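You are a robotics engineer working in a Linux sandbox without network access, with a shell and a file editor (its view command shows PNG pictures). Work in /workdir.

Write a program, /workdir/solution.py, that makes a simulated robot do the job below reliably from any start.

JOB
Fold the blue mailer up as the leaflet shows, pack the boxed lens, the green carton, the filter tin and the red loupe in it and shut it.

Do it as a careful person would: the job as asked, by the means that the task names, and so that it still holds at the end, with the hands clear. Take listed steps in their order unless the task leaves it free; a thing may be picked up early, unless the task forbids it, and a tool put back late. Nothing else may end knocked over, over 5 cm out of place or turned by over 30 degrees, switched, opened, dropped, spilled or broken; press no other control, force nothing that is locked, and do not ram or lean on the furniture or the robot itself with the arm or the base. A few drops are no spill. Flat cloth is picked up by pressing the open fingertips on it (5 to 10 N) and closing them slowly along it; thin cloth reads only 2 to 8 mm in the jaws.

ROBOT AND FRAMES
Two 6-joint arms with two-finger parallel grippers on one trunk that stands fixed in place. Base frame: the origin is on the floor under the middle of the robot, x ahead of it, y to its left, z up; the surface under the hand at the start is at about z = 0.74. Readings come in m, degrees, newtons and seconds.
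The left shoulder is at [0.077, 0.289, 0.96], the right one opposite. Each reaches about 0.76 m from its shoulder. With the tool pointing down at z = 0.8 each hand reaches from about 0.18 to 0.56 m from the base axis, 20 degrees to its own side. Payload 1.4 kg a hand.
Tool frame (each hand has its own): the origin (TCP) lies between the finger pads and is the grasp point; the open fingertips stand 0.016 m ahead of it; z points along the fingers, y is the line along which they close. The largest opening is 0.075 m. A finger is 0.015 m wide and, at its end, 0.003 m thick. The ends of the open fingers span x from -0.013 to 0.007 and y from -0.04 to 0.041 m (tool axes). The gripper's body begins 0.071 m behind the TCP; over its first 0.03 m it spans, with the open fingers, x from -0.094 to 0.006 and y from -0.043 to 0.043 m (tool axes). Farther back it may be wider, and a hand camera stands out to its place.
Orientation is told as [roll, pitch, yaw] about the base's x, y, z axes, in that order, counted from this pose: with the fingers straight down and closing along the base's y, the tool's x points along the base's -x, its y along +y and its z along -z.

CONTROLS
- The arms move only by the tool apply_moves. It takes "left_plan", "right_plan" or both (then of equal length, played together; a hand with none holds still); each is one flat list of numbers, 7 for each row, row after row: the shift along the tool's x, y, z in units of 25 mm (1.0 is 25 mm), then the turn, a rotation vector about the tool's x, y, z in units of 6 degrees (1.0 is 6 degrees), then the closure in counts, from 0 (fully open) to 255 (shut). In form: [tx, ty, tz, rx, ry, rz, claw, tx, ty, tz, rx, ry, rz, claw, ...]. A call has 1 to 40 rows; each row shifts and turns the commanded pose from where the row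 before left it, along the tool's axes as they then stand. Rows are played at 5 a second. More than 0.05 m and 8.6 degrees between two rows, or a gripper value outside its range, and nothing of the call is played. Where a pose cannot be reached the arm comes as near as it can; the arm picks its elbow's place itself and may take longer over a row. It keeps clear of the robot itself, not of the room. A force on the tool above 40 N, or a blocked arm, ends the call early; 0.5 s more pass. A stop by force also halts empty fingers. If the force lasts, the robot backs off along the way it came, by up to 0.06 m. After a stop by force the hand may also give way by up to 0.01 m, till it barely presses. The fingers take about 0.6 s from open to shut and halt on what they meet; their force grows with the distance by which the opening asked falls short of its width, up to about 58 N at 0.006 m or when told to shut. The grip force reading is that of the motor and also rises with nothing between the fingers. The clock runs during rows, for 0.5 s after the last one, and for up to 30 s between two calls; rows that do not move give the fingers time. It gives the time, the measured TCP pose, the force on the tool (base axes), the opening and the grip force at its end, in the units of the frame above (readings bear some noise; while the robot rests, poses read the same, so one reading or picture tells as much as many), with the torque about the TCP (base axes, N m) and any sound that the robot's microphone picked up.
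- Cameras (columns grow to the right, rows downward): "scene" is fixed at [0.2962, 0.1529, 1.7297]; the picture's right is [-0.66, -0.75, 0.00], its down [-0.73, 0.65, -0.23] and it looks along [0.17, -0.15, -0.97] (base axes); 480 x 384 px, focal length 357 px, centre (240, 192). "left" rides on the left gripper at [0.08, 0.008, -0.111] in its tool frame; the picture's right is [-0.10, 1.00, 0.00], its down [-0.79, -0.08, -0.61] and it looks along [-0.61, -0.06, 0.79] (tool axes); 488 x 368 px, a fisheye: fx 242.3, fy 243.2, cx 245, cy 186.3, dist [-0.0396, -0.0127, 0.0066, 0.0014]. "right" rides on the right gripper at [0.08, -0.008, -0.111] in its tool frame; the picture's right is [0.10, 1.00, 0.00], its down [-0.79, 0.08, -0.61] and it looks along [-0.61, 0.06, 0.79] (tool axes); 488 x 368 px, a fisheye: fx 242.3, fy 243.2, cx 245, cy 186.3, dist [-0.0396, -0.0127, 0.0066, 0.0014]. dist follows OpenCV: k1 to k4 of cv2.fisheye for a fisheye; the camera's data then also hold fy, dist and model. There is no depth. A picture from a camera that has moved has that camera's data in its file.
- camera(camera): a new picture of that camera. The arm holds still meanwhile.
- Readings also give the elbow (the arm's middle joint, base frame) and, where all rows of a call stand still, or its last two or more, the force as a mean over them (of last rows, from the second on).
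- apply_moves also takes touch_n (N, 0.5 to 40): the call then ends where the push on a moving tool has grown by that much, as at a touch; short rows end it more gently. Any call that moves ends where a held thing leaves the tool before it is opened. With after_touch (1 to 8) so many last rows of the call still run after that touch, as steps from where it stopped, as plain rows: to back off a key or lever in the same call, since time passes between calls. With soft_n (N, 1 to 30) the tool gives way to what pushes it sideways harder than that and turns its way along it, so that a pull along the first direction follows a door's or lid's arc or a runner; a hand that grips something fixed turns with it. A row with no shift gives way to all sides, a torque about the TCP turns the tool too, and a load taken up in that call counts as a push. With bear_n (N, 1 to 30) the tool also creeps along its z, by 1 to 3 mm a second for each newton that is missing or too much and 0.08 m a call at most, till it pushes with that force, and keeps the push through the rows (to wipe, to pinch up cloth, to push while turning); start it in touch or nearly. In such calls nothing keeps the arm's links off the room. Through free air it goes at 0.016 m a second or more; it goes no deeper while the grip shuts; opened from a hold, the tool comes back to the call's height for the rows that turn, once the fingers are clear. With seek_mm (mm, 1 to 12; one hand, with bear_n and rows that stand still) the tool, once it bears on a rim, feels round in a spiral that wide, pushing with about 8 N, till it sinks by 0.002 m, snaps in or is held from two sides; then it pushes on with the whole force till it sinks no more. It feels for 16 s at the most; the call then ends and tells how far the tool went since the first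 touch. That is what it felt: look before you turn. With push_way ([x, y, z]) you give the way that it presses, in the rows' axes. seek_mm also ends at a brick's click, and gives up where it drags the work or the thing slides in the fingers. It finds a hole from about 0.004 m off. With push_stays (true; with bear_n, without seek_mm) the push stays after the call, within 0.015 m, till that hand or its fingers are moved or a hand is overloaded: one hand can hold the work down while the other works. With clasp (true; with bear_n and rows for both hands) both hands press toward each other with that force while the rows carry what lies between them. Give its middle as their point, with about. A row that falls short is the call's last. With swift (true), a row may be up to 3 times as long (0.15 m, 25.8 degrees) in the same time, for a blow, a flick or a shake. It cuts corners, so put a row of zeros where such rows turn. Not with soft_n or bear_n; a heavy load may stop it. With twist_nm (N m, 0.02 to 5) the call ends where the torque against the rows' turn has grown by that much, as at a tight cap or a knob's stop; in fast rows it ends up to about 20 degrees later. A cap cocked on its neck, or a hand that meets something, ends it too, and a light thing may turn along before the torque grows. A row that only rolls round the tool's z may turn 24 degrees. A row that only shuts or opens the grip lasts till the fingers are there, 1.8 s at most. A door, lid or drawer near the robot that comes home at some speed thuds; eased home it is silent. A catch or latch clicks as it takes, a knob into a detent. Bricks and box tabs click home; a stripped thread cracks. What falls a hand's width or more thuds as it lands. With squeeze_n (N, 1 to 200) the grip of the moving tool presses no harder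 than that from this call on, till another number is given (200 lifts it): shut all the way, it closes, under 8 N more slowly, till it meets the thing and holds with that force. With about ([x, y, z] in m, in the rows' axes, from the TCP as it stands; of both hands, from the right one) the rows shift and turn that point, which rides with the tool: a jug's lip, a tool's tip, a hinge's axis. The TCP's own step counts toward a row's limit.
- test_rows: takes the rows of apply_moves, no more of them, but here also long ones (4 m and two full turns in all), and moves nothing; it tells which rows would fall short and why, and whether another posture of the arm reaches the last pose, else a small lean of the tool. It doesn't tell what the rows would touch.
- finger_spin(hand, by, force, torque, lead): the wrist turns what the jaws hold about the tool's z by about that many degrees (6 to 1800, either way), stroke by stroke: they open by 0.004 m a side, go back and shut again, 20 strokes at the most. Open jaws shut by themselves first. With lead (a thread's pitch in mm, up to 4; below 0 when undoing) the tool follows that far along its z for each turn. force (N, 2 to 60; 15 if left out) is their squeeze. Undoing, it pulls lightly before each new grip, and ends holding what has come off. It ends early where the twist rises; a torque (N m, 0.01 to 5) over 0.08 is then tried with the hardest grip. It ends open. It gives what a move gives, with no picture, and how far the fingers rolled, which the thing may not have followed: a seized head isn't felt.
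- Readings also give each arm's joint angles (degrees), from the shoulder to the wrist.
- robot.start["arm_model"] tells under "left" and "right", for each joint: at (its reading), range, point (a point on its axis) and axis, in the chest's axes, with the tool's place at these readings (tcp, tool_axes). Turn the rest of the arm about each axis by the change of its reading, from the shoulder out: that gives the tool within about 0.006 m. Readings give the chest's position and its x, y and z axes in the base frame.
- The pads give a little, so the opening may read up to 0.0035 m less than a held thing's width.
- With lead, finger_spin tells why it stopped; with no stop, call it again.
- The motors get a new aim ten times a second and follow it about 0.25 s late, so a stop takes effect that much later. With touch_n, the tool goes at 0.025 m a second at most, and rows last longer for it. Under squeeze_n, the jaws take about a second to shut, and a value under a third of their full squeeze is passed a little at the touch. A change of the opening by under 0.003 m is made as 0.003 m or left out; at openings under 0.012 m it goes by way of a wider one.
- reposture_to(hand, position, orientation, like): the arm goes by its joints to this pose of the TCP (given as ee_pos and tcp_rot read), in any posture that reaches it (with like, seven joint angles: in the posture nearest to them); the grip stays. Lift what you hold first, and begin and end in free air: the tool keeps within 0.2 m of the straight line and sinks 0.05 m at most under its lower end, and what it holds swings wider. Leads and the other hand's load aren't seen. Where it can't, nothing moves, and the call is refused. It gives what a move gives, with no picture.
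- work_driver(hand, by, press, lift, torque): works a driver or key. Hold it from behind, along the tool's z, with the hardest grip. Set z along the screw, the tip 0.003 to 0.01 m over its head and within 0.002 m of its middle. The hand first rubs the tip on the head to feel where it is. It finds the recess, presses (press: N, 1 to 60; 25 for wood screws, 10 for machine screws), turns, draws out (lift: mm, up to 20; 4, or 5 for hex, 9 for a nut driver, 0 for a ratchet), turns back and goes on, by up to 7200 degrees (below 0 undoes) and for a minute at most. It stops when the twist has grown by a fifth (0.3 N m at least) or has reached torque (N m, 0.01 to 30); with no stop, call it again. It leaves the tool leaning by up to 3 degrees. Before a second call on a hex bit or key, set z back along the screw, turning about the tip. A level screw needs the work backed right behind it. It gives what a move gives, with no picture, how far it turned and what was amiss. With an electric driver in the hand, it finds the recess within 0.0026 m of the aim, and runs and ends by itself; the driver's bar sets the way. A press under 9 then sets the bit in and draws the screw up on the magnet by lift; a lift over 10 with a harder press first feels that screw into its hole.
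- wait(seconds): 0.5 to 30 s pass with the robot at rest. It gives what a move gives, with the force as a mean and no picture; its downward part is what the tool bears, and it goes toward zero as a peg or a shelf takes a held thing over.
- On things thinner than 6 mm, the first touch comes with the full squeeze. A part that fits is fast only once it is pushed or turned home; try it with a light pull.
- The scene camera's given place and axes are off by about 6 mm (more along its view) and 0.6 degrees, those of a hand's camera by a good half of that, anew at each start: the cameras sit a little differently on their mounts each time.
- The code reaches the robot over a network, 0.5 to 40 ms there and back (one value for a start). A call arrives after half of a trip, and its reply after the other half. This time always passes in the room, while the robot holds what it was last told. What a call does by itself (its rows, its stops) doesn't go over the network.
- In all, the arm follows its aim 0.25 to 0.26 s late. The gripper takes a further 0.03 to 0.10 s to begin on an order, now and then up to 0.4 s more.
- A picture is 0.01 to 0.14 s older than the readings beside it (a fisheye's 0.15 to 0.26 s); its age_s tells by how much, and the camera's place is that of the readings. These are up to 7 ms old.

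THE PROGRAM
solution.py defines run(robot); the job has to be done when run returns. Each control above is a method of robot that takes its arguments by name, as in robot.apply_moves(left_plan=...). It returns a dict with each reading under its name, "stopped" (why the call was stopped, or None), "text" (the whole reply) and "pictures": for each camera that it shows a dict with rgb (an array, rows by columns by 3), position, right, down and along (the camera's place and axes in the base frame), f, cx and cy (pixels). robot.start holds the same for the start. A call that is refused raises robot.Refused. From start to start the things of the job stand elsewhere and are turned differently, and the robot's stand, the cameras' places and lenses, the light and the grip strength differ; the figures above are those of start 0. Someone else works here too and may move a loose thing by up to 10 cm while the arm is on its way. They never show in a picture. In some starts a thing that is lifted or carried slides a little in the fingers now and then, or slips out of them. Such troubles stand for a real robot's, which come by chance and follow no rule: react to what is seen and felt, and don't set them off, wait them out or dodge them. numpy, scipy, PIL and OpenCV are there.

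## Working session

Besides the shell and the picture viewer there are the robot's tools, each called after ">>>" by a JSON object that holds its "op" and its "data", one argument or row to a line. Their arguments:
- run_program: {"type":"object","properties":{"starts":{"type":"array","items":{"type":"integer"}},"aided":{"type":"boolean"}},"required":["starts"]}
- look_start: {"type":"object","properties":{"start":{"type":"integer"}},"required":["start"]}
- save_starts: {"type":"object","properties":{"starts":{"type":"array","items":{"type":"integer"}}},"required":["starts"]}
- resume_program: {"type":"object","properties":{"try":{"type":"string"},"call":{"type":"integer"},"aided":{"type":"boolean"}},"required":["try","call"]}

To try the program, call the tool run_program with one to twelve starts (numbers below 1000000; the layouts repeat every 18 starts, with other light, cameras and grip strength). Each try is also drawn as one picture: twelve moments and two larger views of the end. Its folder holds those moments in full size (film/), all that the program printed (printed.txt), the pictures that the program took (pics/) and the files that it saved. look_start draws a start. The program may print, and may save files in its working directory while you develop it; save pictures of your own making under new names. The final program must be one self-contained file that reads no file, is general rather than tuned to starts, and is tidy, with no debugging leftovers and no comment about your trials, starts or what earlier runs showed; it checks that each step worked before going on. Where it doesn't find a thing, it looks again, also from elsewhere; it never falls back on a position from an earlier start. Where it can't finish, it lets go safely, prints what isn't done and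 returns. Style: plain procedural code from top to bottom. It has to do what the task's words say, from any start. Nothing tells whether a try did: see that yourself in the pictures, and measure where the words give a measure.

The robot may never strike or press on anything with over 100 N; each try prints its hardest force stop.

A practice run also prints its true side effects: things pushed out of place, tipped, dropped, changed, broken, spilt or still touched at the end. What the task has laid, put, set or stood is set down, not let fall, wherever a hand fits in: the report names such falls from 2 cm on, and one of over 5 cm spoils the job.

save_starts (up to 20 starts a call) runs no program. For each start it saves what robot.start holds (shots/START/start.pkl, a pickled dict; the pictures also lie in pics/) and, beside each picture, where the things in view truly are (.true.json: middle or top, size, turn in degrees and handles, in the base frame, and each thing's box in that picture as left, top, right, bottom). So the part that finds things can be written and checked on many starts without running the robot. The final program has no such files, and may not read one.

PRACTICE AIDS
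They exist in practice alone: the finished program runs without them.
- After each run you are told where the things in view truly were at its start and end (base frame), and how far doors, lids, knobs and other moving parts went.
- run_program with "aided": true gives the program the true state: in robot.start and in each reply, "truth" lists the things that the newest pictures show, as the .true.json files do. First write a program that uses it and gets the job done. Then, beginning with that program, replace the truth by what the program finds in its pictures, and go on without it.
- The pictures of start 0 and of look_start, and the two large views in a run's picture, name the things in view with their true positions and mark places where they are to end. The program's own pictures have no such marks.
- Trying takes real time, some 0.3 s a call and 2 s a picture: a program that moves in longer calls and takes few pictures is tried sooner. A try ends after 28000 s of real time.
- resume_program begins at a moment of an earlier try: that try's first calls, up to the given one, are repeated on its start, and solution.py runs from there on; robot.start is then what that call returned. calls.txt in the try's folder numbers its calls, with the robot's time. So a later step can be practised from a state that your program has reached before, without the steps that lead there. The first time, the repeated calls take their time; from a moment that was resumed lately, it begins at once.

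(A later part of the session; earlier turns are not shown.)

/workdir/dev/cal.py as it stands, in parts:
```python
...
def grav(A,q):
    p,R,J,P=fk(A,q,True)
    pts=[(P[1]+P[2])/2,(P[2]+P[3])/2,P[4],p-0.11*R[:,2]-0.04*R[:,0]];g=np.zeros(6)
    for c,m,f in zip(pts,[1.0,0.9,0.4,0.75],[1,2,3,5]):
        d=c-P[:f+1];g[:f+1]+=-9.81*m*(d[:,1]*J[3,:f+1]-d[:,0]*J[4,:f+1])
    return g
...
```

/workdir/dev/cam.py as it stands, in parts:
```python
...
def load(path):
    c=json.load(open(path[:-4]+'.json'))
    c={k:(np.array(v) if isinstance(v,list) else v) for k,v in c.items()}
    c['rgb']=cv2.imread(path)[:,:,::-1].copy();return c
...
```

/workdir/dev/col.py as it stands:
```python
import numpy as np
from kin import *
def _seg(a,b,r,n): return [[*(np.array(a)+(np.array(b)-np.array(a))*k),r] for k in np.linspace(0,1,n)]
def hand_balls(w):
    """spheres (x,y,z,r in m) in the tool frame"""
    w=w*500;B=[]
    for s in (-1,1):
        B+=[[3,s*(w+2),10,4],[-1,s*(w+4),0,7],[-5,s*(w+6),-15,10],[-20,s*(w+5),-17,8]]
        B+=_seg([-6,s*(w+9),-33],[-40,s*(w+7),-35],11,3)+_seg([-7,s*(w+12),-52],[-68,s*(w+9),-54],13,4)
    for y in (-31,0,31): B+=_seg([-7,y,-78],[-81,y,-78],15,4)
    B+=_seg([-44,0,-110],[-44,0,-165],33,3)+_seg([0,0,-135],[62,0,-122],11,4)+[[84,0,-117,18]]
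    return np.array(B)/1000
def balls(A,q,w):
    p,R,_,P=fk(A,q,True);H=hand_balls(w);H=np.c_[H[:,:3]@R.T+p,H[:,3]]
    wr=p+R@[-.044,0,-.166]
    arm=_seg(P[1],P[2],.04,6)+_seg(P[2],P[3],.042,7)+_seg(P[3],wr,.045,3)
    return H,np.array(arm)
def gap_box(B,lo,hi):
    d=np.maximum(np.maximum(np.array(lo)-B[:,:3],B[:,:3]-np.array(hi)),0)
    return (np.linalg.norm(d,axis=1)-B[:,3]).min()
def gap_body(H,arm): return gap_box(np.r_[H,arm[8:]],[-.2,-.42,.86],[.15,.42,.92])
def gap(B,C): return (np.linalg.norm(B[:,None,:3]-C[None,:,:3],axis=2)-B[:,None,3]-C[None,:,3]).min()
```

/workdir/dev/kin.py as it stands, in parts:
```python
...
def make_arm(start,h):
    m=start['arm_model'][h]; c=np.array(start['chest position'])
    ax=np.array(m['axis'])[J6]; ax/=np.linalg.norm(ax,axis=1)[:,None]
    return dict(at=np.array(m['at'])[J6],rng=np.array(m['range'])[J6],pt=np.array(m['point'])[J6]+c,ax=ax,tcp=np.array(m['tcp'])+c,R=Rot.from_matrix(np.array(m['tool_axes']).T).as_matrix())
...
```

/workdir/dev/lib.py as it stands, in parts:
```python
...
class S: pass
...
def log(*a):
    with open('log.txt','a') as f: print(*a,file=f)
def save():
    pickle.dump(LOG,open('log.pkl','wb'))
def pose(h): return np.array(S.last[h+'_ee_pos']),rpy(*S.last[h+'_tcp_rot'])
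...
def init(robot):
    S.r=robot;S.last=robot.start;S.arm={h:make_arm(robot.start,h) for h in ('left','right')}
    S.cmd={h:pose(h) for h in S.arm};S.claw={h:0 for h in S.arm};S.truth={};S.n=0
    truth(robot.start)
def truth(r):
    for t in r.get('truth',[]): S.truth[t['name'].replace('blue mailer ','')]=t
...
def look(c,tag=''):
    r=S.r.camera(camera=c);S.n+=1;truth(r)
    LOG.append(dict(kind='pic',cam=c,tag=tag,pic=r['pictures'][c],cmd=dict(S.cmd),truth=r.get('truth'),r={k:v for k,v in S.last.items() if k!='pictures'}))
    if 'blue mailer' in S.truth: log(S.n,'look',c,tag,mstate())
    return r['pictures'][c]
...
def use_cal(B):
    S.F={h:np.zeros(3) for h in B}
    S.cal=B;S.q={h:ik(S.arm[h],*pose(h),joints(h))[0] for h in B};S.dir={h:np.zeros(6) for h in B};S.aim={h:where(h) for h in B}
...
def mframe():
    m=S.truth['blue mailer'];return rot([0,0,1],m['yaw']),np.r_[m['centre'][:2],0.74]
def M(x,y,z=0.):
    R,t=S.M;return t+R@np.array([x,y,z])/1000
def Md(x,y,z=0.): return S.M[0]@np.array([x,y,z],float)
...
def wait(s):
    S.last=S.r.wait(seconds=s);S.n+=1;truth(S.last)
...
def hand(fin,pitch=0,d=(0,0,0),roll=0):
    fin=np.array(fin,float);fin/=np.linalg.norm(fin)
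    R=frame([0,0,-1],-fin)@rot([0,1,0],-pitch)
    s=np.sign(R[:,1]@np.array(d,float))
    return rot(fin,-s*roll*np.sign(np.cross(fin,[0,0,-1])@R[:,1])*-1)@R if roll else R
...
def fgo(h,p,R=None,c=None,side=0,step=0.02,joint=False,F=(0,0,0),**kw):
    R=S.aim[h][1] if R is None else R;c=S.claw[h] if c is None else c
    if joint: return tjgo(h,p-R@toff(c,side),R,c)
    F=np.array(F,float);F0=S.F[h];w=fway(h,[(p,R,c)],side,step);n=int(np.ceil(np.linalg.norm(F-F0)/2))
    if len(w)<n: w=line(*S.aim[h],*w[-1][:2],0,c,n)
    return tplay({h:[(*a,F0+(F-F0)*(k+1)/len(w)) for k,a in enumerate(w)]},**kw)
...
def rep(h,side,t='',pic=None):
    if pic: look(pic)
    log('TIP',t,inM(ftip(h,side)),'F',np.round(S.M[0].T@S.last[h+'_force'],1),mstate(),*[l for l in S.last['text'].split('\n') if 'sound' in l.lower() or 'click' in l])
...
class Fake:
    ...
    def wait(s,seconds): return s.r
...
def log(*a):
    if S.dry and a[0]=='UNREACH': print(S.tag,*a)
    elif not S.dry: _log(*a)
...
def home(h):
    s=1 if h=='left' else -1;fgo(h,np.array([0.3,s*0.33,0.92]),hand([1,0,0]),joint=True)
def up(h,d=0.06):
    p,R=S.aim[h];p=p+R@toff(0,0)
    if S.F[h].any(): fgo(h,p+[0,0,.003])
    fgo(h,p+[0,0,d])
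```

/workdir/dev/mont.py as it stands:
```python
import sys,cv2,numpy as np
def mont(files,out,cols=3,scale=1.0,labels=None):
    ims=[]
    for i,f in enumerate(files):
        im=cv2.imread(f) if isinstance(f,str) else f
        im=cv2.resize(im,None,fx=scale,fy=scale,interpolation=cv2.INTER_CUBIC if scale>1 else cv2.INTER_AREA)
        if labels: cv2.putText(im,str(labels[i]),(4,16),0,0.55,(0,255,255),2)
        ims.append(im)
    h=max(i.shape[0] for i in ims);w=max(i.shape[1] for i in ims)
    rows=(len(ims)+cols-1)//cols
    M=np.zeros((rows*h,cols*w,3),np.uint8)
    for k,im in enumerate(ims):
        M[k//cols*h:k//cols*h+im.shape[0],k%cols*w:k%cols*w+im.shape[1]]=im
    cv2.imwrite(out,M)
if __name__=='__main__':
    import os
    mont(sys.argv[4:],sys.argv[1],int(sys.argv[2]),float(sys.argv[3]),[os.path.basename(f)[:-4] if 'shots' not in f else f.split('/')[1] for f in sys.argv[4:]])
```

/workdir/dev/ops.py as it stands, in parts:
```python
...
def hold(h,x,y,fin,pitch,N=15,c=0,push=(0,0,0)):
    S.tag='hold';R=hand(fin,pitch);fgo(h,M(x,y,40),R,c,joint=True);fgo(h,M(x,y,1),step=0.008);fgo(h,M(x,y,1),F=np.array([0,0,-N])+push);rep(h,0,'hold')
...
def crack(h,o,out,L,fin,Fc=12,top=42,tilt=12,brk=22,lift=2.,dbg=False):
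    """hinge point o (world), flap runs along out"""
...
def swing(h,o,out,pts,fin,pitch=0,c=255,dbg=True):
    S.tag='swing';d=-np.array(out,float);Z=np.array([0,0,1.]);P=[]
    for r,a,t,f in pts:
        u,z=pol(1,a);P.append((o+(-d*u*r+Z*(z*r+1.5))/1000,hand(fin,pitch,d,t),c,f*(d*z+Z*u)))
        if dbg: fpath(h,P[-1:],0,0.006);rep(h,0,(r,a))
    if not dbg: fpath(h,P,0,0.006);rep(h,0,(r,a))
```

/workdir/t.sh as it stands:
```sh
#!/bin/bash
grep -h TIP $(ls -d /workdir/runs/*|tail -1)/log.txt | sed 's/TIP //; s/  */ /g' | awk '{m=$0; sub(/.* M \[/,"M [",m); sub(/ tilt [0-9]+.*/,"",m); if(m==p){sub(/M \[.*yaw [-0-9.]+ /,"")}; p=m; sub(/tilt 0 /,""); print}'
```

View /workdir/view/a.png

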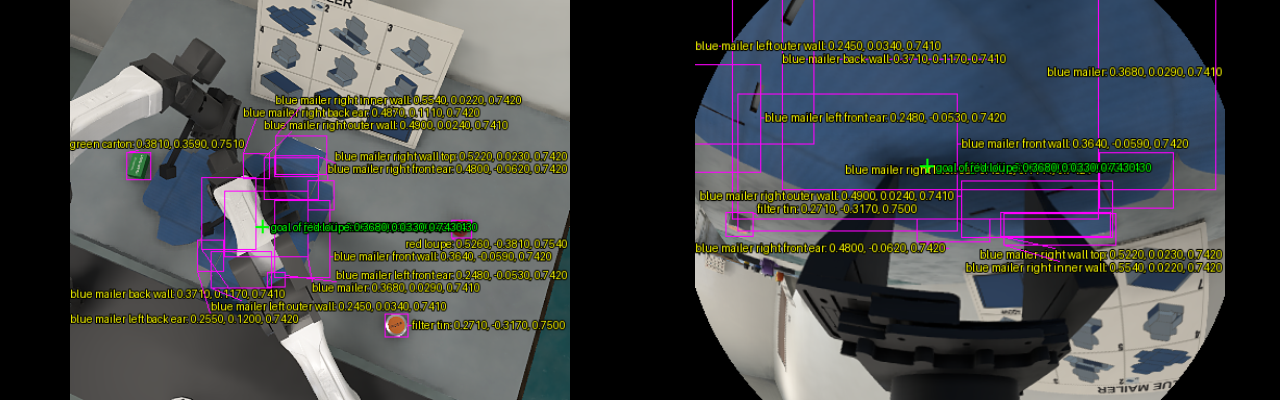

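```bash
cd /workdir
sed -i 's/_seg(P\[3\],wr,.045,3)/_seg(P[3],wr,.06,3)/' dev/col.py
cat > solution.py <<'EOF'
import sys;sys.path.insert(0,'/workdir/dev')
from ops import *
def run(robot):
  init(robot);use_cal(pickle.load(open(f'/workdir/dev/B4.pkl','rb')));S.M=mframe()
  try:
    home('right');home('left')
    h='left';X=np.array([1.,0,0]);d=Md(0,-1);x=45;Z=np.array([0,0,1.]);o=M(x,59)
    look('right');look(h);hold('right',0,180,Md(0,1),40,20,push=-d*4)
    crack(h,M(x,232),-d,51,X,Fc=13,top=60);look(h)
    up('right',.03);hold('right',30,10,Md(0,1),40,15)
    fgo(h,M(x,292,40),hand(X,0,d,20),255);fgo(h,M(x,292,6),hand(X,0,d,35),255);fgo(h,M(x,268,6));look(h)
    swing(h,o,-d,[(205,10,40,0),(195,25,40,1),(170,45,35,1),(150,65,30,1),(140,80,30,1)],X);look(h)
    swing(h,o,-d,[(140,50,30,0),(200,25,30,0),(260,25,30,0)],X);up('right',.02);home('right');look(h);look('right');look('scene')
  finally: save()
if __name__=='__main__': run(Fake(4))
EOF
cd /tmp && python3 /workdir/solution.py
```

```text
  gap left crack [ 49.9 266.9  59.2] other 25 body 143 joint 21
  gap left crack [ 49.9 231.4  63.6] other 1 body 182 joint 34
  gap left crack [ 49.9 272.9  66.6] other 1 body 182 joint 32
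```

```bash
cd /workdir; sed -i "s/hold('right',0,180,/hold('right',-10,168,/; s/Fc=13,top=60/Fc=13,top=50/" solution.py; cd /tmp && python3 /workdir/solution.py
```

```text
  gap left crack [ 49.9 238.4  58.7] other 20 body 182 joint 35
  gap left crack [ 49.9 272.9  61.7] other 21 body 182 joint 33
```

>>> {"op": "run_program", "data": {
  "starts": [4],
  "aided": true
}}

```text
start 4: the program ran to its end; ended at 65 s after 37 calls; force stops 0; side effects: none; picture: runs/032_start4/film.png
truly, at the start (base frame, m): blue mailer middle [0.368, 0.029, 0.741], turned -2.0 degrees; boxed lens middle [0.557, 0.261, 0.753], turned -4.0 degrees; blue mailer inside top [0.368, 0.033, 0.743], turned -2.0 degrees; green carton middle [0.381, 0.359, 0.751], turned -169.0 degrees; filter tin middle [0.271, -0.317, 0.75], turned -48.0 degrees; red loupe middle [0.526, -0.381, 0.754], turned -46.0 degrees; blue mailer lid middle [0.374, 0.204, 0.741], turned to -0.0 degrees (shut 90.0, open 0.0); blue mailer back wall middle [0.371, 0.117, 0.741], turned to -0.0 degrees (shut 90.0, open 0.0); blue mailer left lid wing middle [0.271, 0.209, 0.741], turned to 0.0 degrees (shut 90.0, open 0.0); blue mailer front wall middle [0.364, -0.058, 0.741], turned to 0.0 degrees (shut 90.0, open 0.0); blue mailer left back ear middle [0.255, 0.12, 0.741], turned to 0.0 degrees (shut 90.0, open 0.0); blue mailer tuck flap middle [0.377, 0.286, 0.741], turned to -0.0 degrees (shut 90.0, open 0.0); blue mailer right lid wing middle [0.478, 0.201, 0.741], turned to 0.0 degrees (shut 90.0, open 0.0); blue mailer right back ear middle [0.487, 0.111, 0.741], turned to 0.0 degrees (shut 90.0, open 0.0); blue mailer right front ear middle [0.48, -0.062, 0.741], turned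 to -0.0 degrees (shut 90.0, open 0.0); blue mailer left front ear middle [0.248, -0.053, 0.741], turned to -0.0 degrees (shut 90.0, open 0.0)
truly, at the end (base frame, m): blue mailer middle [0.368, 0.029, 0.742], turned -2.0 degrees; boxed lens middle [0.557, 0.261, 0.753], turned -4.0 degrees; blue mailer inside top [0.368, 0.033, 0.743], turned -2.0 degrees; green carton middle [0.381, 0.359, 0.751], turned -169.0 degrees; filter tin middle [0.271, -0.317, 0.75], turned -48.0 degrees; red loupe middle [0.526, -0.381, 0.754], turned -46.0 degrees; blue mailer tuck flap middle [0.376, 0.245, 0.858], turned to 23.0 degrees (shut 90.0, open 0.0); blue mailer lid middle [0.374, 0.186, 0.803], turned to 7.5 degrees (shut 90.0, open 0.0); blue mailer right lid wing middle [0.477, 0.183, 0.803], turned to 0.0 degrees (shut 90.0, open 0.0); blue mailer left lid wing middle [0.27, 0.191, 0.803], turned to 0.1 degrees (shut 90.0, open 0.0); blue mailer back wall middle [0.371, 0.114, 0.755], turned to 28.3 degrees (shut 90.0, open 0.0); blue mailer right back ear middle [0.487, 0.108, 0.755], turned to 0.0 degrees (shut 90.0, open 0.0); blue mailer left back ear middle [0.255, 0.117, 0.755], turned to 0.0 degrees (shut 90.0, open 0.0); blue mailer right outer wall middle [0.49, 0.025, 0.742], turned to 0.0 degrees (shut 90.0, open 0.0); blue mailer front wall middle [0.364, -0.058, 0.742], turned to 0.0 degrees (shut 90.0, open 0.0); blue mailer right wall top middle [0.522, 0.023, 0.742], turned to -0.0 degrees (shut 90.0, open 0.0)
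truly, parts that move: blue mailer lid turns from 90 (shut) to 0 (open) degrees: -0 at the start, -0 to 20.8 on the way, 7.5 at the end; blue mailer back wall turns from 90 (shut) to 0 (open) degrees: -0 at the start, -0 to 67.9 on the way, 28.3 at the end; blue mailer left lid wing turns from 90 (shut) to 0 (open) degrees: 0 at the start, 0 to 0.1 on the way, 0.1 at the end; blue mailer front wall turns from 90 (shut) to 0 (open) degrees: 0 at the start, 0 to 0 on the way, 0 at the end; blue mailer left back ear turns from 90 (shut) to 0 (open) degrees: 0 at the start, 0 to 0 on the way, 0 at the end; blue mailer tuck flap turns from 90 (shut) to 0 (open) degrees: -0 at the start, -0 to 49.6 on the way, 23 at the end; blue mailer right lid wing turns from 90 (shut) to 0 (open) degrees: 0 at the start, 0 to 0 on the way, 0 at the end; blue mailer right back ear turns from 90 (shut) to 0 (open) degrees: 0 at the start, 0 to 0 on the way, 0 at the end
```

```bash
/workdir/t.sh
```

```text
hold [-15.3 171.9 -0.4] F [ 0. -4.2 23.2] M [0.368, 0.029, 0.742] yaw -2.0 
edge [ 43.7 281.7 1.8] F [ 1.5 13.6 2. ] 
50 [ 43.4 263.6 41.1] F [ 0.3 12.9 2.2] tf=50
free [ 43. 297. 42.3] F [-1.6 0.6 -0.1] tf=22
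hold [25.8 9.1 1.5] F [-2.2 -1.6 17.5] M [0.368, 0.029, 0.741] yaw -2.0 tf=22
(205, 10) [ 43.8 266.7 32.9] F [ 0.7 0.4 -0.7] bw=4 l=4 tf=24
(195, 25) [ 42.7 242.5 81.5] F [0.8 2.5 0. ] bw=10 l=11 tf=36
(170, 45) [ 46.2 184.2 118.8] F [ 1.6 2.5 -0.7] bw=33 l=16 tf=24
(150, 65) [ 43.3 123.6 140.1] F [-1. 1. -0.9] bw=52 l=21 tf=23
(140, 80) [ 43.5 85.2 141.2] F [-1.2 2.3 1.1] bw=68 l=20 tf=23
(140, 50) [ 46.5 152. 105.8] F [0.8 0.2 0.1] bw=48 l=13 tf=23
(200, 25) [ 42.1 240.4 85.1] F [-1.1 0.4 0.1] bw=28 l=8 tf=23
(260, 25) [ 42.3 292.8 109.7] F [-1.9 -1.2 0.1] bw=28 l=8 tf=23
```

```bash
cd /workdir; cat >> dev/lib.py <<'EOF'
def resume(robot,st,cal):
    """after resume_program: both hands must be in free air"""
    s=pickle.load(open(f'/workdir/shots/{st}/start.pkl','rb'))
    S.r=robot;S.last=robot.start;S.arm={h:make_arm(s,h) for h in ('left','right')};S.truth={};S.n=0;truth(robot.start)
    if not S.dry: wait(0.5)
    S.claw={h:255*(1-S.last[h+'_gripper_width']/.075) if S.last[h+'_gripper_width']<.074 else 0 for h in S.arm};S.cmd={}
    for h in S.arm:
        S.cmd[h]=pose(h)
        if not S.dry: robot.reposture_to(hand=h,position=list(S.last[h+'_ee_pos']),orientation=list(S.last[h+'_tcp_rot']))
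    use_cal(pickle.load(open(f'/workdir/dev/{cal}.pkl','rb')))
EOF
cat > solution.py <<'EOF'
import sys;sys.path.insert(0,'/workdir/dev')
from ops import *
def run(robot):
  resume(robot,4,'B4');look('scene');S.M=mframe()
  try:
    home('right');home('left')
    h='left';X=np.array([1.,0,0]);d=Md(0,-1);x=45;Z=np.array([0,0,1.]);o=M(x,59)
    hold('right',30,-40,Md(0,1),42,15)
    fgo(h,M(-30,300,150),hand(X,0,d,30),255,joint=True);fgo(h,M(-30,300,40),hand(X,0,d,30));look(h)
    o=M(-30,59)
    swing(h,o,-d,[(150,15,40,0),(110,25,45,1),(70,40,45,2),(50,60,40,4),(46,90,35,5)],X)
    up('right',.02);hold('right',30,-100,Md(0,1),42,15)
    swing(h,M(-60,59),-d,[(46,95,35,5),(46,120,25,5)],X,25);up('right',.02);home('right')
    swing(h,M(-70,59),-d,[(46,135,10,6),(46,150,5,12),(46,150,0,18)],X,42);look(h);look('scene')
    g='right';Y=Md(0,1)
    fgo(g,M(40,-150,60),hand(X,0,Y,40),255,joint=True)
    for y,z in [(-100,60),(-60,70),(-30,100),(0,115),(30,115),(60,100),(80,80),(95,60)]:
        S.tag='lid';fgo(g,M(40,y,z),hand(X,10,Y,45),step=.01);rep(g,0,'lid')
    look('scene')
    fgo(g,M(40,-30,150));fgo(g,M(40,-120,150));rep(g,0);home(g)
    fgo(h,M(-70,40,70),step=.008);fgo(h,M(-130,40,90));rep(h,0,'',h);look('scene')
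  finally: save()
if __name__=='__main__': run(Fake(4))
EOF
cd /tmp && python3 /workdir/solution.py
```

```text
  gap left swing [-76.1  28.5  46.5] other 319 body 8 joint 29
  gap left swing [-76.1  20.1  37.2] other 300 body 19 joint 31
  gap left swing [-76.1  19.   37.2] other 286 body 19 joint 36
  gap right lid [ 41.9  50.2 109.9] other 15 body 135 joint 56
  gap right lid [41.9 70.2 89.9] other -6 body 136 joint 58
  gap right lid [41.9 85.2 69.9] other -20 body 136 joint 59
  gap right lid [ 41.9 -39.8 159.9] other -14 body 135 joint 52
  gap left lid [-76.1  39.8  82.7] other 294 body -10 joint 37
  gap left lid [-136.1   39.8  102.7] other 295 body -18 joint 34
```

```bash
cd /workdir; cat > dev/t.py <<'EOF'
from ops import *
import cv2
from cam import *
L=pickle.load(open('../runs/031_start4/log.pkl','rb'));s=pickle.load(open('../shots/4/start.pkl','rb'));B=pickle.load(open('B4.pkl','rb'))
mv=[l for l in L if l['kind']=='move']
for r in (mv[-3]['r'],mv[-2]['r']):
  X={}
  for h in B:
    q=np.array(r[h+'_joint angles'])[J6];qt=q+B[h]['off']+B[h]['sag']*grav(B[h]['nom'],q);H,arm=balls(B[h],qt,r[h+'_gripper_width']);X[h]=np.r_[H,arm],fk(B[h],qt,True)
  a,b=X['left'][0],X['right'][0];D=np.linalg.norm(a[:,None,:3]-b[None,:,:3],axis=2)-a[:,None,3]-b[None,:,3]
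  i,j=np.unravel_index(D.argmin(),D.shape);p,R,_,P=X['right'][1];pl,Rl,_,Pl=X['left'][1]
  print(D.min(),i,j,len(H),'left ball in left',(a[i,:3]-pl)@Rl,'in right tool',(a[i,:3]-p)@R,'joints',((P-p)@R)[2:])
print(s['arm_model']['right']['range'],s['arm_model']['right']['point'])
EOF
cd dev; python3 t.py; cd ..; python3 dev/mont.py view/a.png 2 1.4 runs/031_start4/film/02_13s.png runs/031_start4/film/11_46s.png runs/032_start4/film/04*.png runs/032_start4/film/08*.png
```

```text
0.021439401287503074 22 55 42 left ball in left [-0.007 -0.031 -0.078] in right tool [-0.072  0.102 -0.214] joints [[-0.159 -0.218 -0.305]
 [-0.079  0.007 -0.23 ]
 [-0.037  0.04  -0.166]
 [-0.044  0.    -0.131]]
0.02026032534138908 22 55 42 left ball in left [-0.007 -0.031 -0.078] in right tool [-0.077  0.1   -0.212] joints [[-0.155 -0.219 -0.308]
 [-0.077  0.007 -0.231]
 [-0.037  0.04  -0.166]
 [-0.044  0.    -0.131]]
[[-148.0, 173.0], [-88.0, 118.0], [0.0, 0.0], [2.0, 175.0], [-88.0, 88.0], [2.0, 178.0], [-118.0, 118.0]] [[0.06, -0.3, -0.0409], [0.0785, -0.2925, 0.0], [0.0785, -0.2925, 0.0], [0.1696, -0.2558, 0.2451], [0.4033, -0.1615, 0.234], [0.4403, -0.1466, 0.1602], [0.4038, -0.161, 0.1247]]
```

View /workdir/view/a.png

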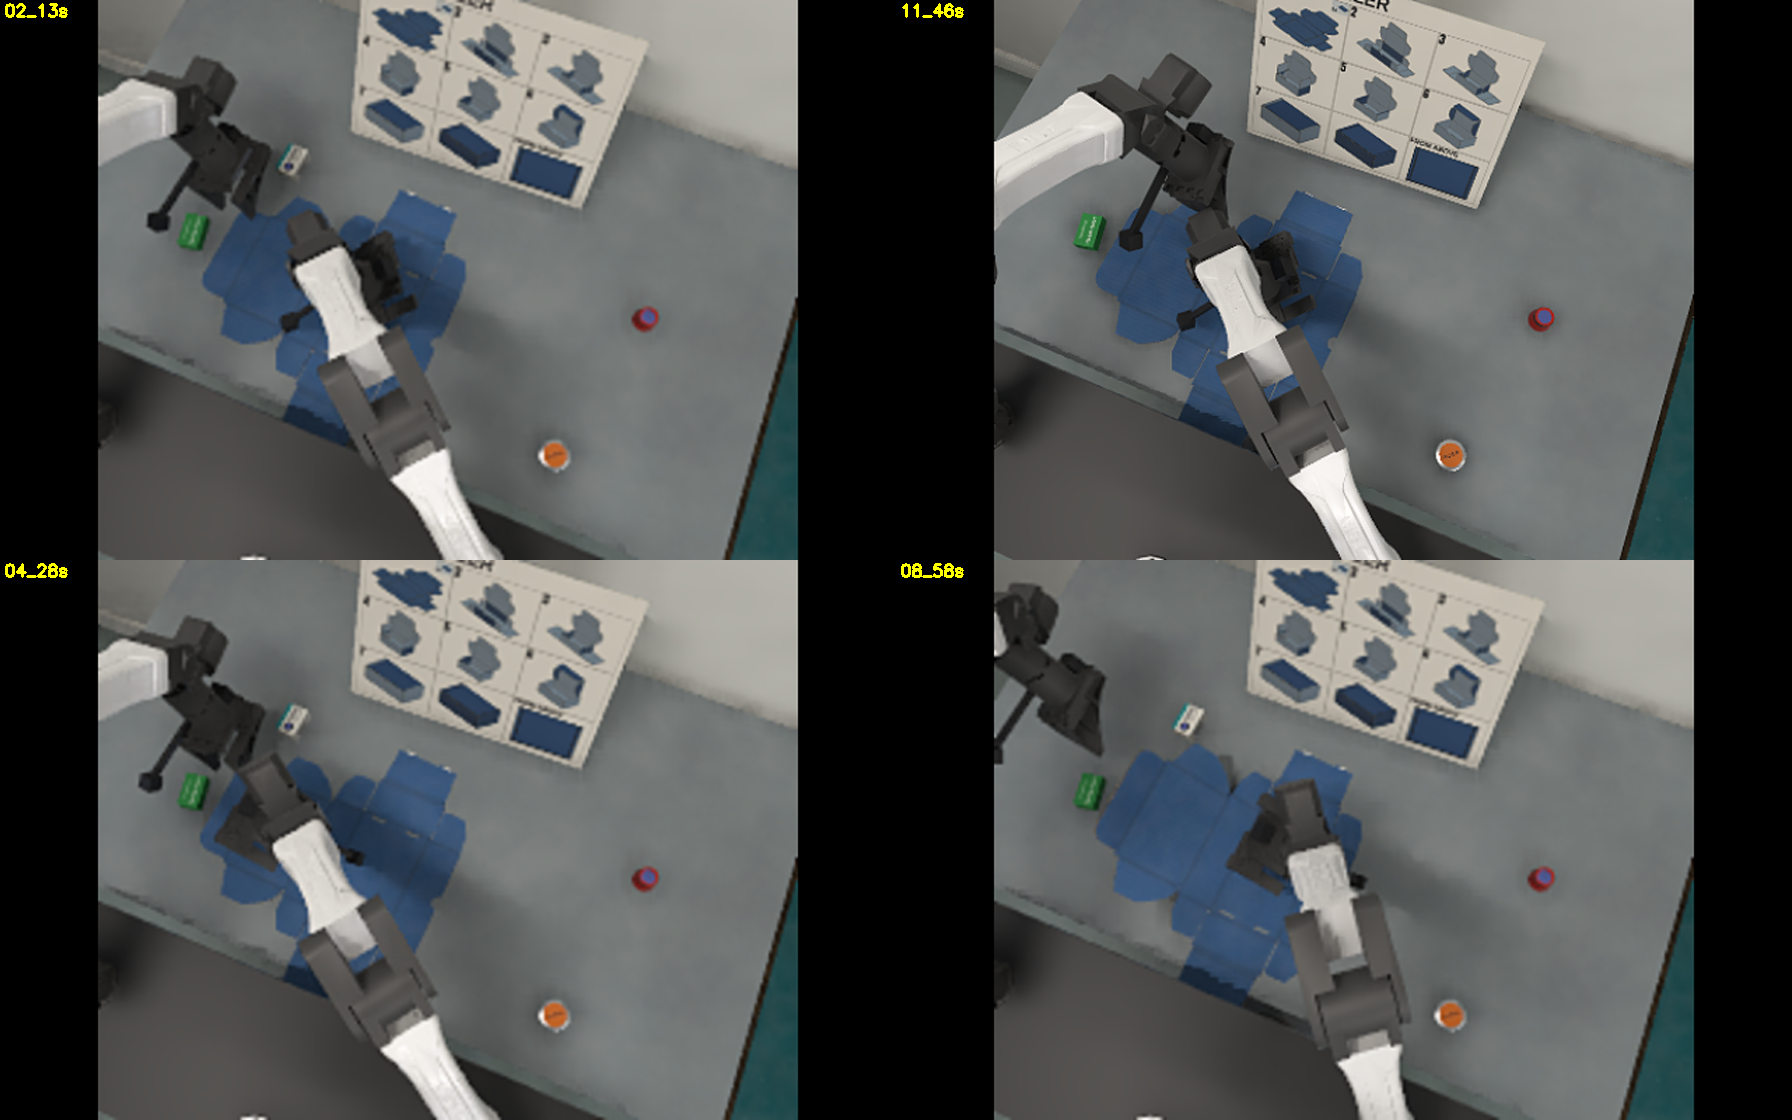

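```bash
cd /workdir; python3 - <<'EOF'
s=open('dev/col.py').read()
s=s.replace("_seg(P[3],wr,.06,3)","_seg(P[3],wr,.042,3)+_seg(P[4],P[4]+(P[4]-wr)*.9,.042,2)")
open('dev/col.py','w').write(s)
EOF
cat > solution.py <<'EOF'
import sys;sys.path.insert(0,'/workdir/dev')
from ops import *
def run(robot):
  resume(robot,4,'B4');look('scene');S.M=mframe()
  try:
    home('right');home('left')
    h='left';X=np.array([1.,0,0]);d=Md(0,-1);x=45;Z=np.array([0,0,1.]);o=M(x,59)
    hold('right',0,-30,Md(0,1),42,15)
    fgo(h,M(0,300,150),hand(X,0,d,30),255,joint=True);fgo(h,M(0,300,40),hand(X,0,d,30));look(h)
    o=M(0,59)
    swing(h,o,-d,[(170,20,45,0),(130,40,50,1),(80,55,50,2),(50,70,45,4),(46,85,40,5),(46,55,50,0)],X,15)
    up('right',.02);hold('right',0,-100,Md(0,1),42,15)
    swing(h,o,-d,[(46,95,40,5),(46,120,40,5)],X,15);fgo('right',M(0,-110,12));fgo('right',M(0,-220,30))
    swing(h,o,-d,[(46,135,40,6),(46,150,40,12),(46,150,45,22),(40,145,52,12)],X,15);look(h);look('scene')
    g='right';Y=Md(0,1)
    fgo(g,M(0,-170,60),hand(X,20,Y,55),255,joint=True)
    for y,z in [(-100,60),(-70,80),(-40,115),(0,125),(30,125),(55,115),(70,100),(80,90)]:
        S.tag='lid';fgo(g,M(0,y,z),hand(X,20,Y,60),step=.01);rep(g,0,'lid')
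    look('scene')
    fgo(g,M(0,-30,150));fgo(g,M(0,-120,150));rep(g,0);home(g)
    swing(h,o,-d,[(40,110,52,3),(35,70,55,0)],X,15);fgo(h,M(0,220,15));rep(h,0,'',h);look('scene')
  finally: save()
if __name__=='__main__': run(Fake(4))
EOF
cd /tmp && python3 /workdir/solution.py
```

```text
  gap right lid [ -0.4  42.8 122. ] other 24 body 74 joint 44
  gap right lid [ -0.4  57.8 107. ] other 4 body 75 joint 46
  gap right lid [-0.4 67.8 97. ] other -9 body 75 joint 45
  gap right lid [ -0.4 -42.2 157. ] other 8 body 73 joint 37
```

```bash
cd /workdir; ls; ls dev runs; cat solution.py
```

```text
dev
pics
runs
shots
solution.py
start0
t.sh
view
dev:
B4.pkl
B7.pkl
__pycache__
cal.py
cal7.pkl
cam.py
col.py
geo.py
kin.py
lib.py
model.py
mont.py
ops.py
t.py
vis0.py

runs:
002_start15
003_start9
004_start7
005_start7
006_start7
007_start7
008_start7
009_start7
010_start7
011_start7
012_start7
013_start7
014_start7
015_start7
016_start7
017_start7
018_start7
019_start7
020_start4
021_start4
022_start4
022_start7
023_start4
024_start4
025_start4
026_start4
027_start4
028_start4
029_start4
030_start4
031_start4
032_start4
import sys;sys.path.insert(0,'/workdir/dev')
from ops import *
def run(robot):
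  resume(robot,4,'B4');look('scene');S.M=mframe()
  try:
    home('right');home('left')
    h='left';X=np.array([1.,0,0]);d=Md(0,-1);x=45;Z=np.array([0,0,1.]);o=M(x,59)
    hold('right',0,-30,Md(0,1),42,15)
    fgo(h,M(0,300,150),hand(X,0,d,30),255,joint=True);fgo(h,M(0,300,40),hand(X,0,d,30));look(h)
    o=M(0,59)
    swing(h,o,-d,[(170,20,45,0),(130,40,50,1),(80,55,50,2),(50,70,45,4),(46,85,40,5),(46,55,50,0)],X,15)
    up('right',.02);hold('right',0,-100,Md(0,1),42,15)
    swing(h,o,-d,[(46,95,40,5),(46,120,40,5)],X,15);fgo('right',M(0,-110,12));fgo('right',M(0,-220,30))
    swing(h,o,-d,[(46,135,40,6),(46,150,40,12),(46,150,45,22),(40,145,52,12)],X,15);look(h);look('scene')
    g='right';Y=Md(0,1)
    fgo(g,M(0,-170,60),hand(X,20,Y,55),255,joint=True)
    for y,z in [(-100,60),(-70,80),(-40,115),(0,125),(30,125),(55,115),(70,100),(80,90)]:
        S.tag='lid';fgo(g,M(0,y,z),hand(X,20,Y,60),step=.01);rep(g,0,'lid')
    look('scene')
    fgo(g,M(0,-30,150));fgo(g,M(0,-120,150));rep(g,0);home(g)
    swing(h,o,-d,[(40,110,52,3),(35,70,55,0)],X,15);fgo(h,M(0,220,15));rep(h,0,'',h);look('scene')
  finally: save()
if __name__=='__main__': run(Fake(4))
```

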